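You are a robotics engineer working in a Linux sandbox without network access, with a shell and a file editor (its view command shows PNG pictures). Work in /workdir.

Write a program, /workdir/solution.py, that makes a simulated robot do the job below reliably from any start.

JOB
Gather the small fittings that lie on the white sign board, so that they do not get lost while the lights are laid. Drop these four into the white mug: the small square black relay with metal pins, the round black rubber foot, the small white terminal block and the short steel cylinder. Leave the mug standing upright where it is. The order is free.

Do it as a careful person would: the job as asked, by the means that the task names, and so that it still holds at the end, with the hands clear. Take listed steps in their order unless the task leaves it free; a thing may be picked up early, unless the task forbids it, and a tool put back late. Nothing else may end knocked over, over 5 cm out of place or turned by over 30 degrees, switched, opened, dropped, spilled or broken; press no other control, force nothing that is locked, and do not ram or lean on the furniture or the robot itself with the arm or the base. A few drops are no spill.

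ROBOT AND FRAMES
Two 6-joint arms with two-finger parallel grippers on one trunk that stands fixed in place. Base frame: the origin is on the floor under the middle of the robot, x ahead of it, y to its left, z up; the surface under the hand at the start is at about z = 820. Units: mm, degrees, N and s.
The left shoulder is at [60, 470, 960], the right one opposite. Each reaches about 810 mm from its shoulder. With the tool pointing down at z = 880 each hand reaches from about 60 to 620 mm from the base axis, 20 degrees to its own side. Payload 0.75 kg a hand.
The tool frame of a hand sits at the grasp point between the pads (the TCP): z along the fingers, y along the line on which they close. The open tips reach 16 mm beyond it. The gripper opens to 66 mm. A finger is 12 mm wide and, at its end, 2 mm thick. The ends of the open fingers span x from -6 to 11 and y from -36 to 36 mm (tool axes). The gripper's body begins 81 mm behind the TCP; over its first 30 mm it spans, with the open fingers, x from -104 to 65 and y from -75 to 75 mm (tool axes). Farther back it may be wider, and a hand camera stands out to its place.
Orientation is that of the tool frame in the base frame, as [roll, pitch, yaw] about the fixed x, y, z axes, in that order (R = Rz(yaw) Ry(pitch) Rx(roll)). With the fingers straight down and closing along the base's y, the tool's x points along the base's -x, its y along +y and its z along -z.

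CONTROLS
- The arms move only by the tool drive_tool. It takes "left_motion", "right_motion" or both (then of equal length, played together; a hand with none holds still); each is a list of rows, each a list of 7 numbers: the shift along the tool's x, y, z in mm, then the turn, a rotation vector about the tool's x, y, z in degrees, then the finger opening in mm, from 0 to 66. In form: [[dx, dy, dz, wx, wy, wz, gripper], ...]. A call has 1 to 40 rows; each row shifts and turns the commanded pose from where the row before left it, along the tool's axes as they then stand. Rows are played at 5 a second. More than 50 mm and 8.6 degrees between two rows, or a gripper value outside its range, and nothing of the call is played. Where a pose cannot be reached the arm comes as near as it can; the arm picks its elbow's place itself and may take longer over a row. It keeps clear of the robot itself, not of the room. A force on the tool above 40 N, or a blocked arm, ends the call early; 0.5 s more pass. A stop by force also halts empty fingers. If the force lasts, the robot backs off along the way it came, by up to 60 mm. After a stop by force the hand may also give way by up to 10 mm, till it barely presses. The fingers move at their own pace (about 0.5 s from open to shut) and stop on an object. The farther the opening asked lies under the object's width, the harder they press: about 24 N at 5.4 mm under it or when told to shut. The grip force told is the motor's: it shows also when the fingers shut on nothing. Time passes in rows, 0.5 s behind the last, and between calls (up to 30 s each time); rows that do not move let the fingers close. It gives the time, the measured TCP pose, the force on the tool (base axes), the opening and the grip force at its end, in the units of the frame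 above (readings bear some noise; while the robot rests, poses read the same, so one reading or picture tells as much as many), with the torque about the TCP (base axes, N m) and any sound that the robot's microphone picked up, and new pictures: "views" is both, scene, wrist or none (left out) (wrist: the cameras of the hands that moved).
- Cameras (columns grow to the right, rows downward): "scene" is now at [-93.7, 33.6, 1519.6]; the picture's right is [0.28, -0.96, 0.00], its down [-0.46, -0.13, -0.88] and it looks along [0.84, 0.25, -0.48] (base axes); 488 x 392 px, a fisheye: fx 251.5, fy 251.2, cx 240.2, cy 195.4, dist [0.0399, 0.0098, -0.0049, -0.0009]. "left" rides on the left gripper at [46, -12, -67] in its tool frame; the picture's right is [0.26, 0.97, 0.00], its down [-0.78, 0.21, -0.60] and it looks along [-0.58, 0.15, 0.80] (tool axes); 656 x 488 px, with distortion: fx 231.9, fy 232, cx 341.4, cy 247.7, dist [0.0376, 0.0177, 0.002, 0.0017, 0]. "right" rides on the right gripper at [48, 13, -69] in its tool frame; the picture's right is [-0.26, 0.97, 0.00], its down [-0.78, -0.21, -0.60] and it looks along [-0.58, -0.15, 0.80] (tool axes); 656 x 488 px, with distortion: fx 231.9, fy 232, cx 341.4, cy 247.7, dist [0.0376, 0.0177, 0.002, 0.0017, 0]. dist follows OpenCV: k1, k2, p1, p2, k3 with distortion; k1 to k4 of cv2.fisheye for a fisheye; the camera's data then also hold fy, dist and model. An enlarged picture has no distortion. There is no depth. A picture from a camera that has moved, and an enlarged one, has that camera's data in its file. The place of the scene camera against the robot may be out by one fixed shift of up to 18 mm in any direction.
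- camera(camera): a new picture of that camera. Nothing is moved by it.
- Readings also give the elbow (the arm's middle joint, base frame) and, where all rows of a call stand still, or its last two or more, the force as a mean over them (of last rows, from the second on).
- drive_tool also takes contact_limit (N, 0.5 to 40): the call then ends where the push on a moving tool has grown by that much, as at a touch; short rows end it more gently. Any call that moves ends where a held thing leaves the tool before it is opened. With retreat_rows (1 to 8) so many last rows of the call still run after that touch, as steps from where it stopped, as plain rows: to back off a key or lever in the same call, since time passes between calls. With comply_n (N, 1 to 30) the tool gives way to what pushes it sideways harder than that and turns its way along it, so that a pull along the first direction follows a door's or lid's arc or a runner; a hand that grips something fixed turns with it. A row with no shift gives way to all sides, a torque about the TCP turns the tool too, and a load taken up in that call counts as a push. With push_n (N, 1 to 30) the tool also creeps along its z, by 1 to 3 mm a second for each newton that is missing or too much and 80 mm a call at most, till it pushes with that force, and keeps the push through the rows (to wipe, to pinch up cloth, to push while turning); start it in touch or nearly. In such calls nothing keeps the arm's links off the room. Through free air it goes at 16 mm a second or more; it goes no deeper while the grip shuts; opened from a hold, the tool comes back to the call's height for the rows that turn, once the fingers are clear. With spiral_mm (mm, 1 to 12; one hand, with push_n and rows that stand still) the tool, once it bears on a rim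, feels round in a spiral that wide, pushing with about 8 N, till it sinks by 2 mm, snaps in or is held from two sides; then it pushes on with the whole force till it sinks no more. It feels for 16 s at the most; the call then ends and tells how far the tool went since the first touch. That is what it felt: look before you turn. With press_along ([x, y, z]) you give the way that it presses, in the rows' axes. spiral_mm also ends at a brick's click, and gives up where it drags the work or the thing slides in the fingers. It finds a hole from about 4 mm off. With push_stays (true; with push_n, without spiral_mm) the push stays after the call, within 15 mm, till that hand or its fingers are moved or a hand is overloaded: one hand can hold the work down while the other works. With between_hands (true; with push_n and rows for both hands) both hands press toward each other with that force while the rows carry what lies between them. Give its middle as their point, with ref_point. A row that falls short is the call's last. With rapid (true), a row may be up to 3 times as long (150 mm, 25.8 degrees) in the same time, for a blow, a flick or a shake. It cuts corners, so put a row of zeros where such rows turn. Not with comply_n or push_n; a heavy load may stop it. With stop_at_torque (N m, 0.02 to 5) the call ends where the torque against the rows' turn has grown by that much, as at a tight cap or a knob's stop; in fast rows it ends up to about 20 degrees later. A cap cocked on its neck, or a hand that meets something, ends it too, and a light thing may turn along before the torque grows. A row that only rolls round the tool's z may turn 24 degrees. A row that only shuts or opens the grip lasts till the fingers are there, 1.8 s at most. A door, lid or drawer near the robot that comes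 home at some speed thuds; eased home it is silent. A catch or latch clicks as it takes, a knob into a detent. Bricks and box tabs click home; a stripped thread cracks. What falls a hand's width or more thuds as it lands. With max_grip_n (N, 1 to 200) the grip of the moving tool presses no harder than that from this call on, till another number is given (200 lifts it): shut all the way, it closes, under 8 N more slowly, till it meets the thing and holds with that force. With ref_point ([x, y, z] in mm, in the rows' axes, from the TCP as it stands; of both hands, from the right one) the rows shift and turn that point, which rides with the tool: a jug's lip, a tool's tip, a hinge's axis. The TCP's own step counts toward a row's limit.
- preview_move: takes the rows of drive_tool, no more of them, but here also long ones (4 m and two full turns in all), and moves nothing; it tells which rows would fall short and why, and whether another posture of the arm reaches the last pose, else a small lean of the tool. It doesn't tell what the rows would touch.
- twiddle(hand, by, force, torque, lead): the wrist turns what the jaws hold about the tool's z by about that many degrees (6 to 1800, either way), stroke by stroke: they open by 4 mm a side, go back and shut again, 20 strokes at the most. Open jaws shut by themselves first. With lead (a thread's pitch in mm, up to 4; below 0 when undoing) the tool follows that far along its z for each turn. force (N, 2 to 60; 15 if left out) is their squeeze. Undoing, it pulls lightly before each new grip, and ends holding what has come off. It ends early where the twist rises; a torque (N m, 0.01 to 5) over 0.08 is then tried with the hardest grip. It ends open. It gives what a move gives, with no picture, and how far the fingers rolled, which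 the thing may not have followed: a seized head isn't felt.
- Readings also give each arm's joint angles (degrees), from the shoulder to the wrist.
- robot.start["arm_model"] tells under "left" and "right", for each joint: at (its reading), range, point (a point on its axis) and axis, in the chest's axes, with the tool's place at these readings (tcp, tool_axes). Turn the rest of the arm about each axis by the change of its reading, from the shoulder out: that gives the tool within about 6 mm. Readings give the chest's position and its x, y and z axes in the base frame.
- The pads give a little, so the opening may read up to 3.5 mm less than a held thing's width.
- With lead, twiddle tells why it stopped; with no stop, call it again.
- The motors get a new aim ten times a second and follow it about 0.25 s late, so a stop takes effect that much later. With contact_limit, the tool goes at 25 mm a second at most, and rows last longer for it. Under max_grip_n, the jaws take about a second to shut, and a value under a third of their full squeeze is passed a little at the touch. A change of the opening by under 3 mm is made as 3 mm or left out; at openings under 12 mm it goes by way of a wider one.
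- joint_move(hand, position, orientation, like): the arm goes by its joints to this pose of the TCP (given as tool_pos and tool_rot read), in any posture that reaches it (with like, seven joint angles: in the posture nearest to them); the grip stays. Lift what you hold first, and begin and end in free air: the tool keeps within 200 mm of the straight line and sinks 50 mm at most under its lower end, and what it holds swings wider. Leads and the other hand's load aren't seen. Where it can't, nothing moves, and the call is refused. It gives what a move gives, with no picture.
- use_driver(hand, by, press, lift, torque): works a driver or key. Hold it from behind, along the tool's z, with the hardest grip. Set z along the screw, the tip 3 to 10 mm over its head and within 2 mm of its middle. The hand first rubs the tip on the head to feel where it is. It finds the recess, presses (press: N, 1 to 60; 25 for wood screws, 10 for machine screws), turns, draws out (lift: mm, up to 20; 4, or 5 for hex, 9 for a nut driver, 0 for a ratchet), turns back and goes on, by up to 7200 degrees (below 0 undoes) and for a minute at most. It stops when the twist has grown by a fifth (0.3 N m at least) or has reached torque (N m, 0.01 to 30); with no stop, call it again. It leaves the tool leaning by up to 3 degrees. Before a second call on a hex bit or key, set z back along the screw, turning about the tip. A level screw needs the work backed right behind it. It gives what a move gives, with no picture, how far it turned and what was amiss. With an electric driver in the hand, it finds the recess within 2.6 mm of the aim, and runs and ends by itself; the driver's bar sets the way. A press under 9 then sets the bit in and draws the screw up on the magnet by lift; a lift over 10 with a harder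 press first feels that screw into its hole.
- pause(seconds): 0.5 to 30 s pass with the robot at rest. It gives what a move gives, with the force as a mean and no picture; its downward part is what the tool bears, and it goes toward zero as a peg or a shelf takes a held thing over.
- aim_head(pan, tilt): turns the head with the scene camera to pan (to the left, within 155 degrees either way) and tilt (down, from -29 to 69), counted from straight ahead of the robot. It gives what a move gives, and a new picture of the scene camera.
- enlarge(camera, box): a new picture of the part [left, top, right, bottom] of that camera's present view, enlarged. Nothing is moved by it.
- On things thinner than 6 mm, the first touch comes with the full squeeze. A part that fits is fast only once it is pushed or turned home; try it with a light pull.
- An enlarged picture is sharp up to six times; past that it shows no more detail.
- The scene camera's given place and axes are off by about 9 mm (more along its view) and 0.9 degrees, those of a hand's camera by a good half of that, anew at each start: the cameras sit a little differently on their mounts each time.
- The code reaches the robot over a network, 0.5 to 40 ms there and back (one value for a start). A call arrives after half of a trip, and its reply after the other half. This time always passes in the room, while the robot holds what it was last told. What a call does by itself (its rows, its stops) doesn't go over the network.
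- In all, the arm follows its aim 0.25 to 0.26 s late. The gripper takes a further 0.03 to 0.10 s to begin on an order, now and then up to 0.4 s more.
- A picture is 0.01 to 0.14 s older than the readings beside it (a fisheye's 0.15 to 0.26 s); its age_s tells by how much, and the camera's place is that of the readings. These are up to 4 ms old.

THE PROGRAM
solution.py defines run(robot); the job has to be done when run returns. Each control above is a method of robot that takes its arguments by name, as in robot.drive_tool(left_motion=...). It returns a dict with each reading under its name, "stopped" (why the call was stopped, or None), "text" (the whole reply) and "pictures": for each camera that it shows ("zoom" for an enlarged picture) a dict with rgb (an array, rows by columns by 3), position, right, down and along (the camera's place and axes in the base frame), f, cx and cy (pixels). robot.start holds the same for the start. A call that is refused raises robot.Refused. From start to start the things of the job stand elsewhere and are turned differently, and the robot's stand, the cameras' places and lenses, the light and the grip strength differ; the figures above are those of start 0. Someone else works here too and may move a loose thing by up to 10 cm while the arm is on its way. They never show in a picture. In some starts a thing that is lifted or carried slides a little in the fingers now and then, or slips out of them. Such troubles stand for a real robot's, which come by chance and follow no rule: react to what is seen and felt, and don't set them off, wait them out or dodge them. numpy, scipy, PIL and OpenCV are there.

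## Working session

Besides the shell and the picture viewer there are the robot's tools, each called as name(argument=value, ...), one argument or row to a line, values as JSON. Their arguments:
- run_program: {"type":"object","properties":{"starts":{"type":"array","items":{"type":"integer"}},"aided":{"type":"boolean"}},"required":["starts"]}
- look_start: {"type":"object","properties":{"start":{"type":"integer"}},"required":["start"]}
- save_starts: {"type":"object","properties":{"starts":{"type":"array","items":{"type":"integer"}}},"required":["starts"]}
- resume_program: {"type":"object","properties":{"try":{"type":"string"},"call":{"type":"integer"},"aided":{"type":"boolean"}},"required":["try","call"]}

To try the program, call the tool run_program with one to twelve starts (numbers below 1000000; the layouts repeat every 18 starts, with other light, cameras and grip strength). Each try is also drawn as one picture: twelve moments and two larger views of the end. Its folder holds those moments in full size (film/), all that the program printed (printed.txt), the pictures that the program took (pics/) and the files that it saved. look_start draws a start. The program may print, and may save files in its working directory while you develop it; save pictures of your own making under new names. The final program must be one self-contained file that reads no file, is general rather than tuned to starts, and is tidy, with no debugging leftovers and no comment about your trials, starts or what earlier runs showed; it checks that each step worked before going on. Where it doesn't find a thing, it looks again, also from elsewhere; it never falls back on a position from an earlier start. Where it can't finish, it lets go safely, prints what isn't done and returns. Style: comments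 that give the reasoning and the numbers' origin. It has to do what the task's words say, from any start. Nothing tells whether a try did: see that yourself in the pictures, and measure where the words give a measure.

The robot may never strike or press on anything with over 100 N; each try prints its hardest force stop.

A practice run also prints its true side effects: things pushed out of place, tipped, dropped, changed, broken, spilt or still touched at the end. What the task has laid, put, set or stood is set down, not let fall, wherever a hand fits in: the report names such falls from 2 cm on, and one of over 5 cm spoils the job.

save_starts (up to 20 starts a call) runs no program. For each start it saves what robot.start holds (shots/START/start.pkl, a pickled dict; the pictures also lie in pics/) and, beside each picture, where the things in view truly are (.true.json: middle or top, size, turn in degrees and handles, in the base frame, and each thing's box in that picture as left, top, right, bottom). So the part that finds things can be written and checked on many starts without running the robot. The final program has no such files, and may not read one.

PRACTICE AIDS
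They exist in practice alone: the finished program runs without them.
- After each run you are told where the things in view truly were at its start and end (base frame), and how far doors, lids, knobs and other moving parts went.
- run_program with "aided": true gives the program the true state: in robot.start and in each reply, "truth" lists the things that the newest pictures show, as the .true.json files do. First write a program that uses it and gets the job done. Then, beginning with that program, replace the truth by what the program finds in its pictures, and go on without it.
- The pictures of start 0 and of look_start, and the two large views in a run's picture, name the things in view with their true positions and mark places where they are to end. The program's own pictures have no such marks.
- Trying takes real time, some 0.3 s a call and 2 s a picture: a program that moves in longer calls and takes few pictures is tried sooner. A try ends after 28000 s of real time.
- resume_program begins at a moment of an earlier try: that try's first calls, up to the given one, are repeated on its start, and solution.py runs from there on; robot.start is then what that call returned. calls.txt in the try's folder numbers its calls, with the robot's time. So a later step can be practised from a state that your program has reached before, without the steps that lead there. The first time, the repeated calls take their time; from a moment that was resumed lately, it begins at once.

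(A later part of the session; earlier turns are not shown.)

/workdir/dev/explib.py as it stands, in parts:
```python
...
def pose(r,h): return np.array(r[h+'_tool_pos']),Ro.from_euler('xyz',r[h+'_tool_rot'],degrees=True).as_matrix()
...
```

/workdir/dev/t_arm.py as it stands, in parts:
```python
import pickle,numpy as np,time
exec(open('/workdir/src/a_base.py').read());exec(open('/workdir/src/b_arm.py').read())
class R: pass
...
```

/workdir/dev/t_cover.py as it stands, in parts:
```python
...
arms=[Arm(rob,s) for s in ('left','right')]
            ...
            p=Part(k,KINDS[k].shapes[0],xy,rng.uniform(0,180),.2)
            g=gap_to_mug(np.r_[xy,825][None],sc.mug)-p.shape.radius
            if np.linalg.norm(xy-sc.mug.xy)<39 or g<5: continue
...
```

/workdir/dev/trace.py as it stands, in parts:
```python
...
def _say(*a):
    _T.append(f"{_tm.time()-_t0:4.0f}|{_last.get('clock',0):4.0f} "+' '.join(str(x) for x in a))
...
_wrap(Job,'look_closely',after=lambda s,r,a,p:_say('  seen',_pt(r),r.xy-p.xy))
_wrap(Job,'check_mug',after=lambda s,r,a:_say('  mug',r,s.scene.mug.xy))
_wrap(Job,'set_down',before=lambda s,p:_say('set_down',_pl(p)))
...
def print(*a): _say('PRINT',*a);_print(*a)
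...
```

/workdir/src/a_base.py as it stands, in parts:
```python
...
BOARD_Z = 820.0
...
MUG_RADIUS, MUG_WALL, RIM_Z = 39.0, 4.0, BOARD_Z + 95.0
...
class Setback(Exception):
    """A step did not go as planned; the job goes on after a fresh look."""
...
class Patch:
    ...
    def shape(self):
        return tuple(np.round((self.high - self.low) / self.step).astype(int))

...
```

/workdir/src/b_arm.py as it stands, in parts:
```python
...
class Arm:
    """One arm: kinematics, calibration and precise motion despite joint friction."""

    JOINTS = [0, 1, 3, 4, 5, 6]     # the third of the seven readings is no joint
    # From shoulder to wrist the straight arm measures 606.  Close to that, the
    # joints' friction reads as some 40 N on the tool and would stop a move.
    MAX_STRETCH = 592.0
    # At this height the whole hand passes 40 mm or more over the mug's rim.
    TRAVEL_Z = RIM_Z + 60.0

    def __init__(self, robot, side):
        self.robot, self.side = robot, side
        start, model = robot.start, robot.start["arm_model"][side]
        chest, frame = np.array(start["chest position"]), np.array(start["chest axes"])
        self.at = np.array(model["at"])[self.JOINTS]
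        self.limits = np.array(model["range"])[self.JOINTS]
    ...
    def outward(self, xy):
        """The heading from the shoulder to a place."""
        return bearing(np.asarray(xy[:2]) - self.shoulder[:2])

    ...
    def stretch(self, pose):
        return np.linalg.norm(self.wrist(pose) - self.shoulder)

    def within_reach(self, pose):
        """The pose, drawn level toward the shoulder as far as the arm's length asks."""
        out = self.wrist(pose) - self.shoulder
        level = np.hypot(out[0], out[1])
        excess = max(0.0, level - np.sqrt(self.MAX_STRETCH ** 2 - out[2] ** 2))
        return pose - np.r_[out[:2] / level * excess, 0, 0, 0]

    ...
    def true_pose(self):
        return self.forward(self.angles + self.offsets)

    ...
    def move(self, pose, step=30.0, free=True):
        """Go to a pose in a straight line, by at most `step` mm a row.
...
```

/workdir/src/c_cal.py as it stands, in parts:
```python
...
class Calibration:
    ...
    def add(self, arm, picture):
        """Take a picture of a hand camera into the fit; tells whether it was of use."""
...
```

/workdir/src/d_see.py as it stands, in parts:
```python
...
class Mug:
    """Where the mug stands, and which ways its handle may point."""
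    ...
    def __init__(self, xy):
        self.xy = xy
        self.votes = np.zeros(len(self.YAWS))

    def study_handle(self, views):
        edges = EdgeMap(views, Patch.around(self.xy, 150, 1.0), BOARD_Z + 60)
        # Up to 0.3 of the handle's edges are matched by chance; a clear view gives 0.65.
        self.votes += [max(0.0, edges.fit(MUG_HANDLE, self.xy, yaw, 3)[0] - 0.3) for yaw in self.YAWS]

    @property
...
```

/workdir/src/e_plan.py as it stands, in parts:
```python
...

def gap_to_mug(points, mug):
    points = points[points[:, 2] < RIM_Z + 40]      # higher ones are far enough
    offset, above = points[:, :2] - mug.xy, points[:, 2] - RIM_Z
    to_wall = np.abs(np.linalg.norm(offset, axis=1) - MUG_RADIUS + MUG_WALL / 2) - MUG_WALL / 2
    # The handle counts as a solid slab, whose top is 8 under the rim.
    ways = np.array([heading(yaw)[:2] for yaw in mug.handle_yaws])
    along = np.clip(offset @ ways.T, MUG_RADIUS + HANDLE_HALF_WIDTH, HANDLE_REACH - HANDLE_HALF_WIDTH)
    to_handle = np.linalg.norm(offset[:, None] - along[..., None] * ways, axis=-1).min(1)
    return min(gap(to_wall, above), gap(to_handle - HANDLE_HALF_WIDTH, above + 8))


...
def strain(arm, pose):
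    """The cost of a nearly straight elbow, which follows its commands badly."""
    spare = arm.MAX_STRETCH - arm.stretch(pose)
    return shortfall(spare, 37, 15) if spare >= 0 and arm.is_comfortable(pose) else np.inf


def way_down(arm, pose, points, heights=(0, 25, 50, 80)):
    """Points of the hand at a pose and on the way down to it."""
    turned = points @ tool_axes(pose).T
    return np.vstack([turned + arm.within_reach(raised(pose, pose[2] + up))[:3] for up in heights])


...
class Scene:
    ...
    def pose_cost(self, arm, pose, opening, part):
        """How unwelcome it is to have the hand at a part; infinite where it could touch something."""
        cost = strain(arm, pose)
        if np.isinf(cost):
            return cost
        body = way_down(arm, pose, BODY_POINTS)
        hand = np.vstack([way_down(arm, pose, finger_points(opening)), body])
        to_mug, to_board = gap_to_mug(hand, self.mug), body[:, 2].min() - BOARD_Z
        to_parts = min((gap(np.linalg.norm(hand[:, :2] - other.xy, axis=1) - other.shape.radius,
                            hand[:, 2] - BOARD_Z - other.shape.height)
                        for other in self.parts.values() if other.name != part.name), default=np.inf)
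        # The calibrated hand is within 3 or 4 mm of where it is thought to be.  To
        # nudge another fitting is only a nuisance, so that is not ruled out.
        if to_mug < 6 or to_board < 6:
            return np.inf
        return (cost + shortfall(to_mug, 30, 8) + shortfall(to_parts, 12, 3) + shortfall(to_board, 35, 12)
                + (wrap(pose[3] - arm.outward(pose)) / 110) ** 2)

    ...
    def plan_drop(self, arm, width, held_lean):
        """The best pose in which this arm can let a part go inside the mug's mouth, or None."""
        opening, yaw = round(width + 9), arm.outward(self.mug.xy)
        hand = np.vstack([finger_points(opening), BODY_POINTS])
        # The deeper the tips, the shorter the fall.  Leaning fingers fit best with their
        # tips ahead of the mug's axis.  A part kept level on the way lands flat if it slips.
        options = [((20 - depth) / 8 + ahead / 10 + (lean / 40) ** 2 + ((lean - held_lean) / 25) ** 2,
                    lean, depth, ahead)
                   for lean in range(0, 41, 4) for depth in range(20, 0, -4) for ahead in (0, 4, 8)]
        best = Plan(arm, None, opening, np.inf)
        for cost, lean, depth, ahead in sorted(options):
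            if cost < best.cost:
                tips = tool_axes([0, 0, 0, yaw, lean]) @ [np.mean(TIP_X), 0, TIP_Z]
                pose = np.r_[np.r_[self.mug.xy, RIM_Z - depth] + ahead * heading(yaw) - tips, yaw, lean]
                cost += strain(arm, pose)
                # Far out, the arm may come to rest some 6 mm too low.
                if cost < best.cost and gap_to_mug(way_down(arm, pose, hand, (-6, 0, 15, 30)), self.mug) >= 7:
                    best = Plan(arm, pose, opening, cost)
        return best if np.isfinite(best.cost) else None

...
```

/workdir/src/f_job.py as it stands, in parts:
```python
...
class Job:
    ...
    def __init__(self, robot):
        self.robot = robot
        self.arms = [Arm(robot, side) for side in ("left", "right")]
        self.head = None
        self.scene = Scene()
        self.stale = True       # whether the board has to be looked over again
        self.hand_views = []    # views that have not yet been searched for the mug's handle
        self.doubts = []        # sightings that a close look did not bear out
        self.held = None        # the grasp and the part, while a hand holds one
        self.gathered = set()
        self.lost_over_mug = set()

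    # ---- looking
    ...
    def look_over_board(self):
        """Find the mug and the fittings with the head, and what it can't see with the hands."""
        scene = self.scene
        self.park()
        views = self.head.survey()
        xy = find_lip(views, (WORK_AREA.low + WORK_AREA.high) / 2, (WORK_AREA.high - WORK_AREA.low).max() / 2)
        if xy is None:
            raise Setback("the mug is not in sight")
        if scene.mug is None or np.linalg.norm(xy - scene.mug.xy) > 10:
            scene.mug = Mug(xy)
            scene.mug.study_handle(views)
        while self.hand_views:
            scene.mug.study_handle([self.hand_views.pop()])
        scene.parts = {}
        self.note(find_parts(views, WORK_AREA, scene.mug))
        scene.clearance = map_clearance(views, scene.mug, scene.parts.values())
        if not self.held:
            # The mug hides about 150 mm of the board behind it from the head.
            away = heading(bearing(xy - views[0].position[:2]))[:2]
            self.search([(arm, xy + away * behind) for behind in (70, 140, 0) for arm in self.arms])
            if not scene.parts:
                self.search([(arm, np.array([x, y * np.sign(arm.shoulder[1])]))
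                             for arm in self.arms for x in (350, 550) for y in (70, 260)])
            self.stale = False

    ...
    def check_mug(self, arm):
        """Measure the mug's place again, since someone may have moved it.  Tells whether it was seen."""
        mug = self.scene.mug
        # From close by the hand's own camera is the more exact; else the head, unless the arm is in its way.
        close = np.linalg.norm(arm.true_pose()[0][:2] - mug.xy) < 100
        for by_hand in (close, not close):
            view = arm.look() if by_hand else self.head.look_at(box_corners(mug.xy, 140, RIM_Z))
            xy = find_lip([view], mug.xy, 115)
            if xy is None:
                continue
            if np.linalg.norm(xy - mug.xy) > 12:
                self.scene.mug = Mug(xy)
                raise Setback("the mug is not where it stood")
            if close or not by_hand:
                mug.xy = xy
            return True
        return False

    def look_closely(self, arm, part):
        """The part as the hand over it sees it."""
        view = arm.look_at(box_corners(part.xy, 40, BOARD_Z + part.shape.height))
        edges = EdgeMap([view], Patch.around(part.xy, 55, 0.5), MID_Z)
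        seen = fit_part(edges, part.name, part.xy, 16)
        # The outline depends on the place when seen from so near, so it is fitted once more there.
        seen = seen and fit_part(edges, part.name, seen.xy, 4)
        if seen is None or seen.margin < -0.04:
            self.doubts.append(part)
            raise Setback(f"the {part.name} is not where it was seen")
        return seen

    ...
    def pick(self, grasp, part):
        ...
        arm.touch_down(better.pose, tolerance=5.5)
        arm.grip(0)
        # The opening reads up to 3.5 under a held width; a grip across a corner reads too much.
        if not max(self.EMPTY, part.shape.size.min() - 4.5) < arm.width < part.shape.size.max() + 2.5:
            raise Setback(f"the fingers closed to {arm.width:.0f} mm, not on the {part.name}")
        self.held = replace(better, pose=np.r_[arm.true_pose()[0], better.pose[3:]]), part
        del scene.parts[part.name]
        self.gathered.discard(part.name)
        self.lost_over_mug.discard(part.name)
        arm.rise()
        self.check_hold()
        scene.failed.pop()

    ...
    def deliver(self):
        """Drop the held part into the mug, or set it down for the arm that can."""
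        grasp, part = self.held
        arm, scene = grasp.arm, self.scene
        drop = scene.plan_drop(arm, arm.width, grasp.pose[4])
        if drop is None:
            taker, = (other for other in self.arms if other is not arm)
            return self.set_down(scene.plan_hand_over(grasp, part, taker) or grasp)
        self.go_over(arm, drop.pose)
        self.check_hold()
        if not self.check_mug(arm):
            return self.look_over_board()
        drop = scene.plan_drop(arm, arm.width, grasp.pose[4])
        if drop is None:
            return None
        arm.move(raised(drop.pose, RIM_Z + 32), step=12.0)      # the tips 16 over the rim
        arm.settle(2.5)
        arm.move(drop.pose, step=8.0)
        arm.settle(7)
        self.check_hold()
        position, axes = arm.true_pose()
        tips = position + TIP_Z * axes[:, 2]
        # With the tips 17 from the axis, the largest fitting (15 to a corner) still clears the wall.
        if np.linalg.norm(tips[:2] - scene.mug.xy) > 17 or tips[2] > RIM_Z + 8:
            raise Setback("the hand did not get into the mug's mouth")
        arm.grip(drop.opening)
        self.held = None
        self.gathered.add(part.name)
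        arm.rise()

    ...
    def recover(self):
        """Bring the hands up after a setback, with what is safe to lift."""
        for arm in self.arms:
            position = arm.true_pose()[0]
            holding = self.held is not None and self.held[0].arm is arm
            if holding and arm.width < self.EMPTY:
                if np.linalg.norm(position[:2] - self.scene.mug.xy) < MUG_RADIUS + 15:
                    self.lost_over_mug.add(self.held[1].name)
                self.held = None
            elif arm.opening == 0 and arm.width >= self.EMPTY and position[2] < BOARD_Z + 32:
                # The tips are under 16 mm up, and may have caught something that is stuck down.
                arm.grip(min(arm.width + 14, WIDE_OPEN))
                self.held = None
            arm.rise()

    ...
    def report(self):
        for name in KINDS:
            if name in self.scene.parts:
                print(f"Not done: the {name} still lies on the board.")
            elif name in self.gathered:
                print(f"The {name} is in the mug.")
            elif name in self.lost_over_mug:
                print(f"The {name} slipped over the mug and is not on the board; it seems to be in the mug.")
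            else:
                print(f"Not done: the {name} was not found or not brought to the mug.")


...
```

View /tmp/a.png

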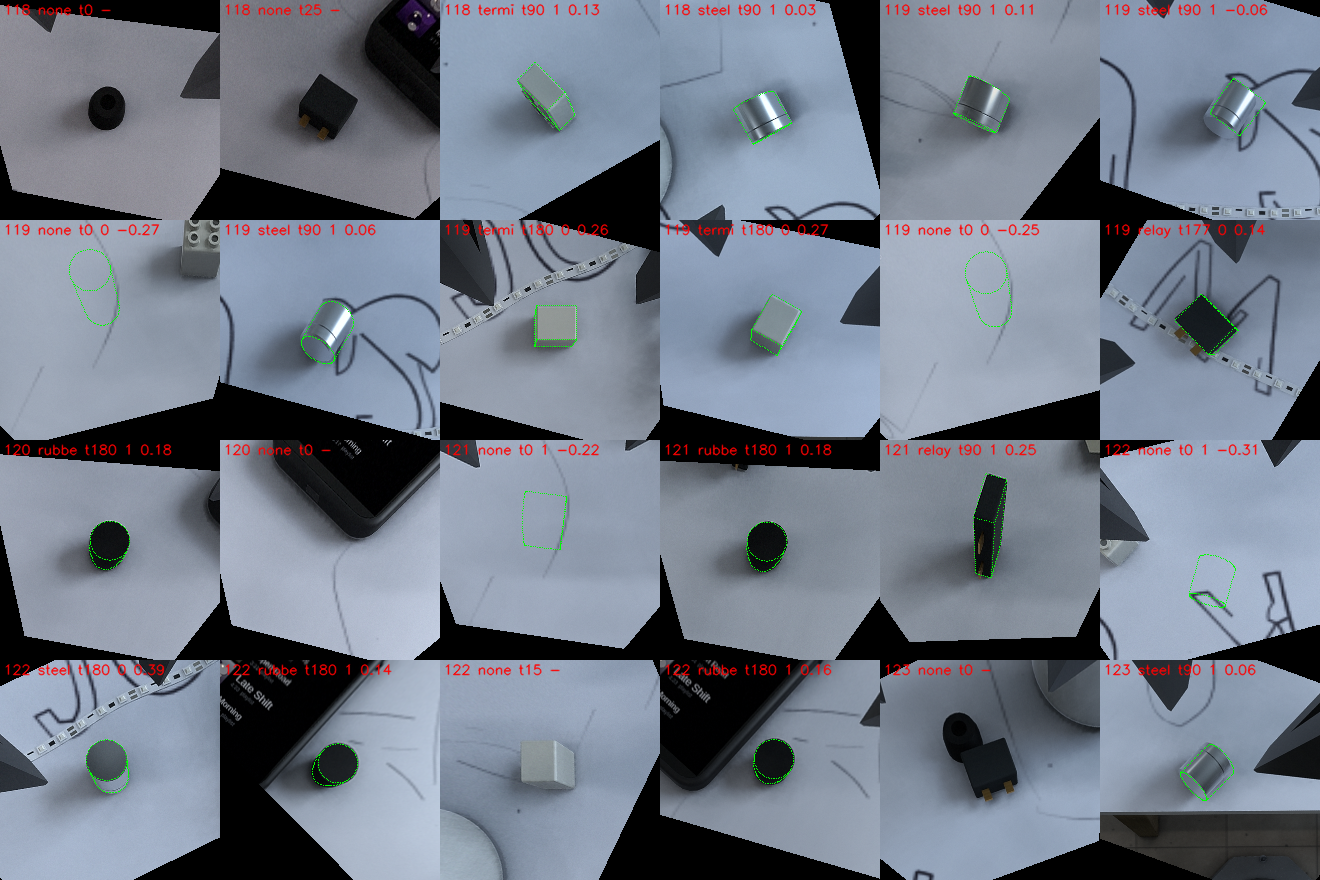

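```bash
cd /workdir; cp -r src /tmp/src_v8; python3 - <<'E'
def edit(p,*pairs):
    s=open(p).read()
    for a,b in pairs:
        assert s.count(a)==1,(p,a,s.count(a))
        s=s.replace(a,b)
    open(p,'w').write(s)
edit('src/b_arm.py',
('''    # From shoulder to wrist the straight arm measures 606.  Close to that, the
    # joints' friction reads as some 40 N on the tool and would stop a move.
    MAX_STRETCH = 592.0
''',''),
('''    def within_reach(self, pose):
''','''    def max_stretch(self, pose):
        """From shoulder to wrist the straight arm measures 606.

        Close to that, the joints' friction reads as some 40 N on the tool and stops
        a quick move.  So the arm stretches far only for the slow moves lower down.
        """
        return np.interp(pose[2], [RIM_Z + 20, self.TRAVEL_Z], [592.0, 572.0])

    def within_reach(self, pose):
'''),
("self.MAX_STRETCH ** 2","self.max_stretch(pose) ** 2"))
edit('src/d_see.py',
('''        self.xy = xy
        self.votes = np.zeros(len(self.YAWS))
''','''        self.xy = xy
        self.sightings = {}     # by arm, as its own camera measured it from close by
        self.votes = np.zeros(len(self.YAWS))

    def place_for(self, arm):
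        """An arm's own sighting shares that arm's remaining error, which then drops out."""
        return self.sightings.get(arm, self.xy)
'''))
edit('src/e_plan.py',
("def gap_to_mug(points, mug):","def gap_to_mug(points, mug, arm):"),
("points[:, :2] - mug.xy, points","points[:, :2] - mug.place_for(arm), points"),
("spare = arm.MAX_STRETCH - arm.stretch(pose)","spare = arm.max_stretch(pose) - arm.stretch(pose)"),
("heights=(0, 25, 50, 80)","heights=(0, 25, 50, 80, 110)"),
("gap_to_mug(hand, self.mug), body","gap_to_mug(hand, self.mug, arm), body"),
("        opening, yaw = round(width + 9), arm.outward(self.mug.xy)\n","        xy = self.mug.place_for(arm)\n        opening, yaw = round(width + 9), arm.outward(xy)\n"),
("np.r_[self.mug.xy, RIM_Z - depth]","np.r_[xy, RIM_Z - depth]"),
('''                if cost < best.cost and gap_to_mug(way_down(arm, pose, hand, (-6, 0, 15, 30)), self.mug) >= 7:
''','''                swept = way_down(arm, pose, hand, (-6, 0, 15, 30))
                if cost < best.cost and gap_to_mug(swept, self.mug, arm) >= 7:
'''))
edit('src/f_job.py',
("        self.lost_over_mug = set()\n",""),
("        self.lost_over_mug.discard(part.name)\n",""),
('''            scene.mug = Mug(xy)
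            scene.mug.study_handle(views)
''','''            scene.mug = Mug(xy)
        if not scene.mug.votes.any():
            scene.mug.study_handle(views)
'''),
('''            if np.linalg.norm(xy - mug.xy) > 12:
                self.scene.mug = Mug(xy)
                raise Setback("the mug is not where it stood")
            if close or not by_hand:
                mug.xy = xy
            return True
''','''            if np.linalg.norm(xy - mug.xy) > 15:    # the cameras agree to about 7
                self.scene.mug = Mug(xy)
                raise Setback("the mug is not where it stood")
            if close:
                mug.sightings[arm] = xy
            return True
'''),
("        if seen is None or seen.margin < -0.04:","        if seen is None or seen.margin < -0.12:     # an empty place gives -0.2 or less"),
("np.linalg.norm(tips[:2] - scene.mug.xy) > 17","np.linalg.norm(tips[:2] - scene.mug.place_for(arm)) > 17"),
('''            position = arm.true_pose()[0]
            holding = self.held is not None and self.held[0].arm is arm
            if holding and arm.width < self.EMPTY:
                if np.linalg.norm(position[:2] - self.scene.mug.xy) < MUG_RADIUS + 15:
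                    self.lost_over_mug.add(self.held[1].name)
                self.held = None
            elif arm.opening == 0 and arm.width >= self.EMPTY and position[2] < BOARD_Z + 32:
''','''            if self.held and self.held[0].arm is arm and arm.width < self.EMPTY:
                self.held = None
            elif arm.opening == 0 and arm.width >= self.EMPTY and arm.true_pose()[0][2] < BOARD_Z + 32:
'''),
('''            elif name in self.lost_over_mug:
                print(f"The {name} slipped over the mug and is not on the board; it seems to be in the mug.")
            else:
                print(f"Not done: the {name} was not found or not brought to the mug.")
''','''            else:
                print(f"Not known to be done: the {name} is not in sight, nor was it let go in the mug.")
'''))
edit('dev/t_cover.py',("sc.mug)-p.shape.radius","sc.mug,arms[0])-p.shape.radius"))
edit('dev/trace.py',("_say('  mug',r,s.scene.mug.xy)","_say('  mug',r,s.scene.mug.place_for(a))"))
E
dev/build.sh trace; (time timeout 560 python3 dev/t_cover.py 0 6) 2>&1 | tail -22
```

```text
1417 solution.py
0 terminal block [656. -36.] gap 118 L782 R737 [False, False] [True, False]
0 terminal block [755. -95.] gap 232 L896 R790 [False, False] [True, False]
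2 terminal block [506.  77.] gap 14 L594 R706 [False, False] [True, False]
2 terminal block [586.  68.] gap 79 L662 R752 [False, False] [True, False]
4 steel cylinder [636.  37.] gap 68 L721 R767 [False, False] [True, False]
6 rubber foot [621.  18.] gap 108 L721 R744 [False, False] [True, False]
10 terminal block [712. -80.] gap 228 L853 R760 [False, False] [True, True]
11 terminal block [712. -84.] gap 174 L856 R758 [False, False] [True, False]
13 steel cylinder [587. -56.] gap 53 L745 R670 [False, False] [True, True]
9 388
199.7287410515984 [ 60. 470. 960.]

real	1m50.670s
user	1m50.628s
sys	0m0.063s
```

run_program(
  starts=[128,132,136,137,138,139,140,141,142,143,126,134],
)

```text
start 128: the program ran to its end; ended at 278 s after 181 calls; force stops 0; side effects: none; picture: runs/010_start128/film.png
truly, at the start (base frame, mm): small black relay middle [574.0, 195.0, 824.0], turned 17.0 degrees; mug middle [461.0, 118.0, 867.0], turned -126.0 degrees; terminal block middle [518.0, -1.0, 826.0], turned -157.0 degrees; rubber bumper middle [511.0, 273.0, 824.0], turned 28.0 degrees; steel sign standoff middle [570.0, -56.0, 829.0], turned -133.0 degrees; curled blue liner scrap middle [405.0, -319.0, 834.0], its own corners [[438.0, -392.0, 837.0], [435.0, -289.0, 829.0], [439.0, -287.0, 827.0], [438.0, -387.0, 837.0]], 66% lying open; self-adhesive light strip middle [534.0, -290.0, 829.0], its own corners [[502.0, -295.0, 821.0], [881.0, -155.0, 823.0], [881.0, -155.0, 829.0], [501.0, -299.0, 821.0]], 98% lying open; blue backing liner middle [535.0, -290.0, 829.0], its own corners [[462.0, -279.0, 826.0], [880.0, -154.0, 823.0], [880.0, -154.0, 829.0], [461.0, -283.0, 822.0]], 99% lying open
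truly, at the end (base frame, mm): small black relay middle [453.0, 124.0, 836.0], turned -109.0 degrees; mug middle [461.0, 118.0, 867.0], turned -126.0 degrees; rubber bumper middle [470.0, 131.0, 831.0], turned 13.0 degrees; steel sign standoff middle [472.0, 131.0, 845.0], turned -80.0 degrees; curled blue liner scrap middle [405.0, -319.0, 834.0], its own corners [[438.0, -392.0, 837.0], [435.0, -289.0, 829.0], [439.0, -287.0, 827.0], [438.0, -387.0, 837.0]], 66% lying open; self-adhesive light strip middle [534.0, -290.0, 829.0], its own corners [[502.0, -295.0, 821.0], [881.0, -155.0, 823.0], [881.0, -155.0, 829.0], [501.0, -299.0, 821.0]], 98% lying open; blue backing liner middle [535.0, -290.0, 829.0], its own corners [[462.0, -279.0, 826.0], [880.0, -154.0, 823.0], [880.0, -154.0, 829.0], [461.0, -283.0, 822.0]], 99% lying open
truly, parts that move: black smartphone side button slides from 0 (shut) to 1 (open) mm: -0 at the start, -0 to -0 on the way, -0 at the end
The relay is in the mug.
The rubber foot is in the mug.
The terminal block is in the mug.
The steel cylinder is in the mug.

start 132: the program ran to its end; ended at 186 s after 138 calls; force stops 0; side effects: none; picture: runs/010_start132/film.png
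truly, at the start (base frame, mm): small black relay middle [505.0, 265.0, 824.0], turned 95.0 degrees; mug middle [473.0, 111.0, 867.0], turned -16.0 degrees; terminal block middle [427.0, -74.0, 826.0], turned -65.0 degrees; steel sign standoff middle [389.0, -66.0, 829.0], turned -175.0 degrees; curled blue liner scrap middle [405.0, -319.0, 834.0], its own corners [[438.0, -392.0, 837.0], [435.0, -289.0, 829.0], [439.0, -287.0, 827.0], [438.0, -387.0, 837.0]], 66% lying open; self-adhesive light strip middle [534.0, -290.0, 829.0], its own corners [[502.0, -295.0, 821.0], [881.0, -155.0, 823.0], [881.0, -155.0, 829.0], [501.0, -299.0, 821.0]], 98% lying open; blue backing liner middle [535.0, -290.0, 829.0], its own corners [[462.0, -279.0, 826.0], [880.0, -154.0, 823.0], [880.0, -154.0, 829.0], [461.0, -283.0, 822.0]], 99% lying open
truly, at the end (base frame, mm): small black relay middle [450.0, 119.0, 831.0], turned 142.0 degrees; mug middle [473.0, 111.0, 867.0], turned -16.0 degrees; terminal block middle [469.0, 132.0, 837.0], turned -38.0 degrees; rubber bumper middle [453.0, 118.0, 840.0], turned -33.0 degrees; steel sign standoff middle [463.0, 97.0, 836.0], turned -137.0 degrees; curled blue liner scrap middle [405.0, -319.0, 834.0], its own corners [[438.0, -392.0, 837.0], [435.0, -289.0, 829.0], [439.0, -287.0, 827.0], [438.0, -387.0, 837.0]], 66% lying open; self-adhesive light strip middle [534.0, -290.0, 829.0], its own corners [[502.0, -295.0, 821.0], [881.0, -155.0, 823.0], [881.0, -155.0, 829.0], [501.0, -299.0, 821.0]], 98% lying open; blue backing liner middle [535.0, -290.0, 829.0], its own corners [[462.0, -279.0, 826.0], [880.0, -154.0, 823.0], [880.0, -154.0, 829.0], [461.0, -283.0, 822.0]], 99% lying open
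truly, parts that move: black smartphone side button slides from 0 (shut) to 1 (open) mm: -0 at the start, -0 to -0 on the way, -0 at the end
The relay is in the mug.
The rubber foot is in the mug.
The terminal block is in the mug.
The steel cylinder is in the mug.

start 136: the program ran to its end; ended at 198 s after 143 calls; force stops 0; side effects: none; picture: runs/010_start136/film.png
truly, at the start (base frame, mm): small black relay middle [569.0, 181.0, 824.0], turned 165.0 degrees; mug middle [434.0, 27.0, 867.0], turned 144.0 degrees; terminal block middle [651.0, -148.0, 826.0], turned -137.0 degrees; rubber bumper middle [624.0, 234.0, 824.0], turned -27.0 degrees; steel sign standoff middle [368.0, -143.0, 829.0], turned -116.0 degrees; curled blue liner scrap middle [405.0, -419.0, 834.0], its own corners [[438.0, -492.0, 837.0], [435.0, -389.0, 829.0], [439.0, -387.0, 827.0], [438.0, -487.0, 837.0]], 66% lying open
truly, at the end (base frame, mm): small black relay middle [441.0, 35.0, 836.0], turned -68.0 degrees; mug middle [434.0, 26.0, 867.0], turned 143.0 degrees; terminal block middle [423.0, 18.0, 835.0], turned -98.0 degrees; rubber bumper middle [466.0, 3.0, 831.0], turned -171.0 degrees; steel sign standoff middle [440.0, 21.0, 836.0], turned 91.0 degrees; curled blue liner scrap middle [405.0, -419.0, 834.0], its own corners [[438.0, -492.0, 837.0], [435.0, -389.0, 829.0], [439.0, -387.0, 827.0], [438.0, -487.0, 837.0]], 66% lying open; self-adhesive light strip middle [533.0, -390.0, 829.0], its own corners [[502.0, -395.0, 821.0], [881.0, -255.0, 823.0], [881.0, -255.0, 829.0], [500.0, -400.0, 821.0]], 98% lying open; blue backing liner middle [535.0, -390.0, 829.0], its own corners [[462.0, -379.0, 826.0], [880.0, -254.0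, 823.0], [880.0, -254.0, 829.0], [461.0, -383.0, 822.0]], 99% lying open
truly, parts that move: black smartphone side button slides from 0 (shut) to 1 (open) mm: -0 at the start, -0 to -0 on the way, -0 at the end
The relay is in the mug.
The rubber foot is in the mug.
The terminal block is in the mug.
The steel cylinder is in the mug.

start 137: the program ran to its end; ended at 280 s after 196 calls; force stops 0; side effects: none; picture: runs/010_start137/film.png
truly, at the start (base frame, mm): small black relay middle [453.0, 251.0, 824.0], turned 109.0 degrees; mug middle [528.0, 55.0, 867.0], turned -145.0 degrees; terminal block middle [636.0, -123.0, 826.0], turned -93.0 degrees; rubber bumper middle [415.0, 191.0, 824.0], turned 93.0 degrees; steel sign standoff middle [368.0, 18.0, 829.0], turned 38.0 degrees; curled blue liner scrap middle [405.0, -319.0, 834.0], its own corners [[438.0, -392.0, 837.0], [435.0, -289.0, 829.0], [439.0, -287.0, 827.0], [438.0, -387.0, 837.0]], 66% lying open; self-adhesive light strip middle [533.0, -290.0, 829.0], its own corners [[502.0, -295.0, 821.0], [881.0, -155.0, 823.0], [881.0, -155.0, 829.0], [500.0, -300.0, 821.0]], 98% lying open; blue backing liner middle [535.0, -290.0, 829.0], its own corners [[462.0, -279.0, 826.0], [880.0, -154.0, 823.0], [880.0, -154.0, 829.0], [461.0, -283.0, 822.0]], 99% lying open
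truly, at the end (base frame, mm): small black relay middle [539.0, 58.0, 836.0], turned 44.0 degrees; mug middle [528.0, 55.0, 867.0], turned -145.0 degrees; terminal block middle [561.0, 55.0, 842.0], turned -142.0 degrees; rubber bumper middle [560.0, 60.0, 831.0], turned 128.0 degrees; curled blue liner scrap middle [405.0, -319.0, 834.0], its own corners [[438.0, -392.0, 837.0], [435.0, -289.0, 829.0], [439.0, -287.0, 827.0], [438.0, -387.0, 837.0]], 66% lying open; self-adhesive light strip middle [533.0, -290.0, 829.0], its own corners [[502.0, -295.0, 821.0], [881.0, -155.0, 823.0], [881.0, -155.0, 829.0], [500.0, -300.0, 821.0]], 98% lying open; blue backing liner middle [535.0, -290.0, 829.0], its own corners [[462.0, -279.0, 826.0], [880.0, -154.0, 823.0], [880.0, -154.0, 829.0], [461.0, -283.0, 822.0]], 99% lying open
truly, parts that move: black smartphone side button slides from 0 (shut) to 1 (open) mm: -0 at the start, -0 to -0 on the way, -0 at the end
Setback: the rubber foot is not where it was seen
Setback: stopped in row 5 (left hand): the held thing left the tool; the commanded pose is now the measured one
The relay is in the mug.
The rubber foot is in the mug.
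The terminal block is in the mug.
The steel cylinder is in the mug.

start 138: the program ran to its end; ended at 206 s after 146 calls; force stops 0; side effects: none; picture: runs/010_start138/film.png
truly, at the start (base frame, mm): small black relay middle [464.0, 118.0, 824.0], turned 34.0 degrees; mug middle [483.0, 8.0, 867.0], turned 4.0 degrees; terminal block middle [504.0, -71.0, 826.0], turned 91.0 degrees; rubber bumper middle [606.0, 260.0, 824.0], turned 37.0 degrees; steel sign standoff middle [409.0, 95.0, 829.0], turned 141.0 degrees; curled blue liner scrap middle [405.0, -369.0, 834.0], its own corners [[438.0, -442.0, 837.0], [435.0, -339.0, 829.0], [439.0, -337.0, 827.0], [438.0, -437.0, 837.0]], 66% lying open
truly, at the end (base frame, mm): small black relay middle [483.0, 2.0, 839.0], turned 101.0 degrees; mug middle [483.0, 8.0, 867.0], turned 4.0 degrees; terminal block middle [456.0, -11.0, 837.0], turned 21.0 degrees; steel sign standoff middle [470.0, 17.0, 836.0], turned 146.0 degrees; curled blue liner scrap middle [405.0, -369.0, 834.0], its own corners [[438.0, -442.0, 837.0], [435.0, -339.0, 829.0], [439.0, -337.0, 827.0], [438.0, -437.0, 837.0]], 66% lying open; self-adhesive light strip middle [534.0, -340.0, 829.0], its own corners [[502.0, -345.0, 821.0], [881.0, -205.0, 823.0], [881.0, -205.0, 829.0], [501.0, -349.0, 821.0]], 98% lying open; blue backing liner middle [535.0, -340.0, 829.0], its own corners [[462.0, -329.0, 826.0], [880.0, -204.0, 823.0], [880.0, -204.0, 829.0], [461.0, -333.0, 822.0]], 99% lying open
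truly, parts that move: black smartphone side button slides from 0 (shut) to 1 (open) mm: -0 at the start, -0 to -0 on the way, -0 at the end
The relay is in the mug.
The rubber foot is in the mug.
The terminal block is in the mug.
The steel cylinder is in the mug.

start 139: the program ran to its end; ended at 216 s after 146 calls; force stops 0; side effects: none; picture: runs/010_start139/film.png
truly, at the start (base frame, mm): small black relay middle [546.0, 209.0, 824.0], turned 28.0 degrees; mug middle [491.0, -45.0, 867.0], turned -89.0 degrees; terminal block middle [640.0, -168.0, 826.0], turned -170.0 degrees; rubber bumper middle [668.0, 213.0, 824.0], turned 166.0 degrees; steel sign standoff middle [585.0, -102.0, 829.0], turned -171.0 degrees; curled blue liner scrap middle [455.0, -419.0, 834.0], its own corners [[488.0, -492.0, 837.0], [485.0, -389.0, 829.0], [489.0, -387.0, 827.0], [488.0, -487.0, 837.0]], 66% lying open
truly, at the end (base frame, mm): mug middle [491.0, -45.0, 867.0], turned -89.0 degrees; terminal block middle [484.0, -50.0, 837.0], turned -82.0 degrees; rubber bumper middle [491.0, -26.0, 837.0], turned 142.0 degrees; curled blue liner scrap middle [455.0, -419.0, 834.0], its own corners [[488.0, -492.0, 837.0], [485.0, -389.0, 829.0], [489.0, -387.0, 827.0], [488.0, -487.0, 837.0]], 66% lying open; self-adhesive light strip middle [583.0, -390.0, 829.0], its own corners [[552.0, -395.0, 821.0], [931.0, -255.0, 823.0], [931.0, -255.0, 829.0], [550.0, -400.0, 821.0]], 98% lying open; blue backing liner middle [585.0, -390.0, 829.0], its own corners [[512.0, -379.0, 826.0], [930.0, -254.0, 823.0], [930.0, -254.0, 829.0], [511.0, -383.0, 822.0]], 99% lying open
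truly, parts that move: black smartphone side button slides from 0 (shut) to 1 (open) mm: -0 at the start, -0 to -0 on the way, -0 at the end
The relay is in the mug.
The rubber foot is in the mug.
The terminal block is in the mug.
The steel cylinder is in the mug.

start 140: the program ran to its end; ended at 238 s after 163 calls; force stops 1, the hardest at 40 N; side effects: none; picture: runs/010_start140/film.png
truly, at the start (base frame, mm): small black relay middle [398.0, 231.0, 825.0], turned 26.0 degrees; mug middle [492.0, 66.0, 867.0], turned 71.0 degrees; terminal block middle [461.0, -37.0, 826.0], turned -134.0 degrees; rubber bumper middle [570.0, 223.0, 824.0], turned 36.0 degrees; steel sign standoff middle [455.0, -87.0, 829.0], turned -107.0 degrees; curled blue liner scrap middle [405.0, -319.0, 834.0], its own corners [[438.0, -392.0, 837.0], [435.0, -289.0, 829.0], [439.0, -287.0, 827.0], [438.0, -387.0, 837.0]], 66% lying open; self-adhesive light strip middle [533.0, -290.0, 829.0], its own corners [[502.0, -295.0, 821.0], [881.0, -155.0, 823.0], [881.0, -155.0, 829.0], [500.0, -300.0, 821.0]], 98% lying open; blue backing liner middle [535.0, -290.0, 829.0], its own corners [[462.0, -279.0, 826.0], [880.0, -154.0, 823.0], [880.0, -154.0, 829.0], [461.0, -283.0, 822.0]], 99% lying open
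truly, at the end (base frame, mm): small black relay middle [474.0, 54.0, 836.0], turned 49.0 degrees; mug middle [492.0, 66.0, 867.0], turned 71.0 degrees; terminal block middle [502.0, 64.0, 837.0], turned 79.0 degrees; rubber bumper middle [490.0, 43.0, 831.0], turned 17.0 degrees; steel sign standoff middle [502.0, 36.0, 844.0], turned -173.0 degrees; curled blue liner scrap middle [405.0, -319.0, 834.0], its own corners [[438.0, -392.0, 837.0], [435.0, -289.0, 829.0], [439.0, -287.0, 827.0], [438.0, -387.0, 837.0]], 66% lying open; self-adhesive light strip middle [533.0, -290.0, 829.0], its own corners [[502.0, -295.0, 821.0], [881.0, -155.0, 823.0], [881.0, -155.0, 829.0], [500.0, -300.0, 821.0]], 98% lying open; blue backing liner middle [535.0, -290.0, 829.0], its own corners [[462.0, -279.0, 826.0], [880.0, -154.0, 823.0], [880.0, -154.0, 829.0], [461.0, -283.0, 822.0]], 99% lying open
truly, parts that move: black smartphone side button slides from 0 (shut) to 1 (open) mm: -0 at the start, -0 to -0 on the way, -0 at the end
Setback: the steel cylinder is not where it was seen
Setback: stopped in row 3 (right hand): the force on the tool passed its limit at 40 N (the readings are from after the stop); the commanded pose is now the measured one
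The relay is in the mug.
The rubber foot is in the mug.
The terminal block is in the mug.
The steel cylinder is in the mug.

start 141: the program ran to its end; ended at 239 s after 193 calls; force stops 1, the hardest at 40 N; side effects: none; picture: runs/010_start141/film.png
truly, at the start (base frame, mm): small black relay middle [360.0, 197.0, 824.0], turned 155.0 degrees; mug middle [588.0, 50.0, 867.0], turned 0.0 degrees; terminal block middle [488.0, -6.0, 826.0], turned 10.0 degrees; steel sign standoff middle [460.0, 66.0, 829.0], turned 139.0 degrees; curled blue liner scrap middle [405.0, -369.0, 834.0], its own corners [[438.0, -442.0, 837.0], [435.0, -339.0, 829.0], [439.0, -337.0, 827.0], [438.0, -437.0, 837.0]], 66% lying open
truly, at the end (base frame, mm): small black relay middle [587.0, 58.0, 831.0], turned 109.0 degrees; mug middle [588.0, 50.0, 867.0], turned 0.0 degrees; terminal block middle [570.0, 50.0, 839.0], turned -45.0 degrees; rubber bumper middle [589.0, 62.0, 845.0], turned -118.0 degrees; steel sign standoff middle [560.0, 30.0, 836.0], turned -124.0 degrees; curled blue liner scrap middle [405.0, -369.0, 834.0], its own corners [[438.0, -442.0, 837.0], [435.0, -339.0, 829.0], [439.0, -337.0, 827.0], [438.0, -437.0, 837.0]], 66% lying open; self-adhesive light strip middle [533.0, -340.0, 829.0], its own corners [[502.0, -345.0, 821.0], [881.0, -205.0, 823.0], [881.0, -205.0, 829.0], [500.0, -350.0, 821.0]], 98% lying open; blue backing liner middle [535.0, -340.0, 829.0], its own corners [[462.0, -329.0, 826.0], [880.0, -204.0, 823.0], [880.0, -204.0, 829.0], [461.0, -333.0, 822.0]], 99% lying open
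truly, parts that move: black smartphone side button slides from 0 (shut) to 1 (open) mm: -0 at the start, -0 to -0 on the way, -0 at the end
Setback: the relay is not where it was seen
Setback: stopped in row 2 (left hand): the force on the tool passed its limit at 40 N (the readings are from after the stop); the commanded pose is now the measured one
The relay is in the mug.
The rubber foot is in the mug.
The terminal block is in the mug.
The steel cylinder is in the mug.

start 142: the program ran to its end; ended at 170 s after 134 calls; force stops 0; side effects: none; picture: runs/010_start142/film.png
truly, at the start (base frame, mm): small black relay middle [456.0, 93.0, 824.0], turned -19.0 degrees; mug middle [574.0, 107.0, 867.0], turned 179.0 degrees; terminal block middle [537.0, -24.0, 826.0], turned 84.0 degrees; rubber bumper middle [545.0, 298.0, 824.0], turned -153.0 degrees; steel sign standoff middle [361.0, -6.0, 829.0], turned -101.0 degrees; curled blue liner scrap middle [455.0, -369.0, 834.0], its own corners [[488.0, -442.0, 837.0], [485.0, -339.0, 829.0], [489.0, -337.0, 827.0], [488.0, -437.0, 837.0]], 66% lying open
truly, at the end (base frame, mm): small black relay middle [617.0, 108.0, 836.0], turned 6.0 degrees; mug middle [574.0, 107.0, 867.0], turned 179.0 degrees; terminal block middle [603.0, 91.0, 837.0], turned -8.0 degrees; rubber bumper middle [585.0, 101.0, 831.0], turned -72.0 degrees; steel sign standoff middle [599.0, 126.0, 836.0], turned -141.0 degrees; curled blue liner scrap middle [455.0, -369.0, 834.0], its own corners [[488.0, -442.0, 837.0], [485.0, -339.0, 829.0], [489.0, -337.0, 827.0], [488.0, -437.0, 837.0]], 66% lying open; self-adhesive light strip middle [583.0, -340.0, 829.0], its own corners [[552.0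, -345.0, 821.0], [931.0, -205.0, 823.0], [931.0, -205.0, 829.0], [550.0, -350.0, 821.0]], 98% lying open; blue backing liner middle [585.0, -340.0, 829.0], its own corners [[512.0, -329.0, 826.0], [930.0, -204.0, 823.0], [930.0, -204.0, 829.0], [511.0, -333.0, 822.0]], 99% lying open
truly, parts that move: black smartphone side button slides from 0 (shut) to 1 (open) mm: -0 at the start, -0 to -0 on the way, -0 at the end
The relay is in the mug.
The rubber foot is in the mug.
The terminal block is in the mug.
The steel cylinder is in the mug.

start 143: the program ran to its end; ended at 293 s after 200 calls; force stops 0; side effects: none; picture: runs/010_start143/film.png
truly, at the start (base frame, mm): small black relay middle [422.0, 326.0, 824.0], turned -164.0 degrees; mug middle [458.0, 110.0, 867.0], turned 157.0 degrees; terminal block middle [550.0, -66.0, 826.0], turned 130.0 degrees; rubber bumper middle [593.0, 321.0, 824.0], turned -154.0 degrees; steel sign standoff middle [543.0, 25.0, 829.0], turned -152.0 degrees; curled blue liner scrap middle [405.0, -319.0, 834.0], its own corners [[438.0, -392.0, 837.0], [435.0, -289.0, 829.0], [439.0, -287.0, 827.0], [438.0, -387.0, 837.0]], 66% lying open; self-adhesive light strip middle [534.0, -290.0, 829.0], its own corners [[502.0, -295.0, 821.0], [881.0, -155.0, 823.0], [881.0, -155.0, 829.0], [501.0, -299.0, 821.0]], 98% lying open; blue backing liner middle [535.0, -290.0, 829.0], its own corners [[462.0, -279.0, 826.0], [880.0, -154.0, 823.0], [880.0, -154.0, 829.0], [461.0, -283.0, 822.0]], 99% lying open
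truly, at the end (base frame, mm): small black relay middle [491.0, 93.0, 836.0], turned 173.0 degrees; mug middle [458.0, 110.0, 867.0], turned 157.0 degrees; terminal block middle [454.0, 107.0, 833.0], turned 156.0 degrees; rubber bumper middle [474.0, 104.0, 831.0], turned -179.0 degrees; steel sign standoff middle [476.0, 102.0, 845.0], turned -147.0 degrees; curled blue liner scrap middle [405.0, -319.0, 834.0], its own corners [[438.0, -392.0, 837.0], [435.0, -289.0, 829.0], [439.0, -287.0, 827.0], [438.0, -387.0, 837.0]], 66% lying open; self-adhesive light strip middle [534.0, -290.0, 829.0], its own corners [[502.0, -295.0, 821.0], [881.0, -155.0, 823.0], [881.0, -155.0, 829.0], [501.0, -299.0, 821.0]], 98% lying open; blue backing liner middle [535.0, -290.0, 829.0], its own corners [[462.0, -279.0, 826.0], [880.0, -154.0, 823.0], [880.0, -154.0, 829.0], [461.0, -283.0, 822.0]], 99% lying open
truly, parts that move: black smartphone side button slides from 0 (shut) to 1 (open) mm: -0 at the start, -0 to -0 on the way, -0 at the end
Setback: the relay is not where it was seen
The relay is in the mug.
The rubber foot is in the mug.
The terminal block is in the mug.
The steel cylinder is in the mug.

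start 126: the program ran to its end; ended at 230 s after 163 calls; force stops 0; side effects: none; picture: runs/010_start126/film.png
truly, at the start (base frame, mm): small black relay middle [597.0, 220.0, 824.0], turned -62.0 degrees; mug middle [511.0, 77.0, 867.0], turned -179.0 degrees; terminal block middle [666.0, -114.0, 826.0], turned 51.0 degrees; rubber bumper middle [500.0, 199.0, 824.0], turned -3.0 degrees; steel sign standoff middle [483.0, 11.0, 829.0], turned -32.0 degrees; curled blue liner scrap middle [405.0, -369.0, 834.0], its own corners [[438.0, -442.0, 837.0], [435.0, -339.0, 829.0], [439.0, -337.0, 827.0], [438.0, -437.0, 837.0]], 66% lying open
truly, at the end (base frame, mm): small black relay middle [551.0, 70.0, 843.0], turned -176.0 degrees; mug middle [511.0, 78.0, 867.0], turned -179.0 degrees; terminal block middle [539.0, 98.0, 837.0], turned 18.0 degrees; rubber bumper middle [536.0, 71.0, 831.0], turned -10.0 degrees; steel sign standoff middle [509.0, 73.0, 836.0], turned -141.0 degrees; curled blue liner scrap middle [405.0, -369.0, 834.0], its own corners [[438.0, -442.0, 837.0], [435.0, -339.0, 829.0], [439.0, -337.0, 827.0], [438.0, -437.0, 837.0]], 66% lying open; self-adhesive light strip middle [533.0, -340.0, 829.0], its own corners [[502.0, -345.0, 821.0], [881.0, -205.0, 823.0], [881.0, -205.0, 829.0], [500.0, -350.0, 821.0]], 98% lying open; blue backing liner middle [535.0, -340.0, 829.0], its own corners [[462.0, -329.0, 826.0], [880.0, -204.0, 823.0], [880.0, -204.0, 829.0], [461.0, -333.0, 822.0]], 99% lying open
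truly, parts that move: black smartphone side button slides from 0 (shut) to 1 (open) mm: -0 at the start, -0 to -0 on the way, -0 at the end
The relay is in the mug.
The rubber foot is in the mug.
The terminal block is in the mug.
The steel cylinder is in the mug.

start 134: the program ran to its end; ended at 261 s after 179 calls; force stops 0; side effects: none; picture: runs/010_start134/film.png
truly, at the start (base frame, mm): small black relay middle [460.0, 45.0, 824.0], turned 150.0 degrees; mug middle [552.0, 89.0, 867.0], turned 86.0 degrees; terminal block middle [678.0, -132.0, 826.0], turned -168.0 degrees; rubber bumper middle [632.0, 205.0, 824.0], turned 103.0 degrees; steel sign standoff middle [489.0, -120.0, 829.0], turned 81.0 degrees; curled blue liner scrap middle [405.0, -369.0, 834.0], its own corners [[438.0, -442.0, 837.0], [435.0, -339.0, 829.0], [439.0, -337.0, 827.0], [438.0, -437.0, 837.0]], 66% lying open; self-adhesive light strip middle [533.0, -340.0, 829.0], its own corners [[502.0, -345.0, 821.0], [881.0, -205.0, 823.0], [881.0, -205.0, 829.0], [500.0, -350.0, 821.0]], 98% lying open; blue backing liner middle [535.0, -340.0, 829.0], its own corners [[462.0, -329.0, 826.0], [880.0, -204.0, 823.0], [880.0, -204.0, 829.0], [461.0, -333.0, 822.0]], 99% lying open
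truly, at the end (base frame, mm): small black relay middle [558.0, 59.0, 831.0], turned -178.0 degrees; mug middle [553.0, 89.0, 867.0], turned 86.0 degrees; terminal block middle [563.0, 53.0, 844.0], turned 167.0 degrees; curled blue liner scrap middle [405.0, -369.0, 834.0], its own corners [[438.0, -442.0, 837.0], [435.0, -339.0, 829.0], [439.0, -337.0, 827.0], [438.0, -437.0, 837.0]], 66% lying open; self-adhesive light strip middle [533.0, -340.0, 829.0], its own corners [[502.0, -345.0, 821.0], [881.0, -205.0, 823.0], [881.0, -205.0, 829.0], [500.0, -350.0, 821.0]], 98% lying open; blue backing liner middle [535.0, -340.0, 829.0], its own corners [[462.0, -329.0, 826.0], [880.0, -204.0, 823.0], [880.0, -204.0, 829.0], [461.0, -333.0, 822.0]], 99% lying open
truly, parts that move: black smartphone side button slides from 0 (shut) to 1 (open) mm: -0 at the start, -0 to -0 on the way, -0 at the end
The relay is in the mug.
The rubber foot is in the mug.
The terminal block is in the mug.
The steel cylinder is in the mug.
```

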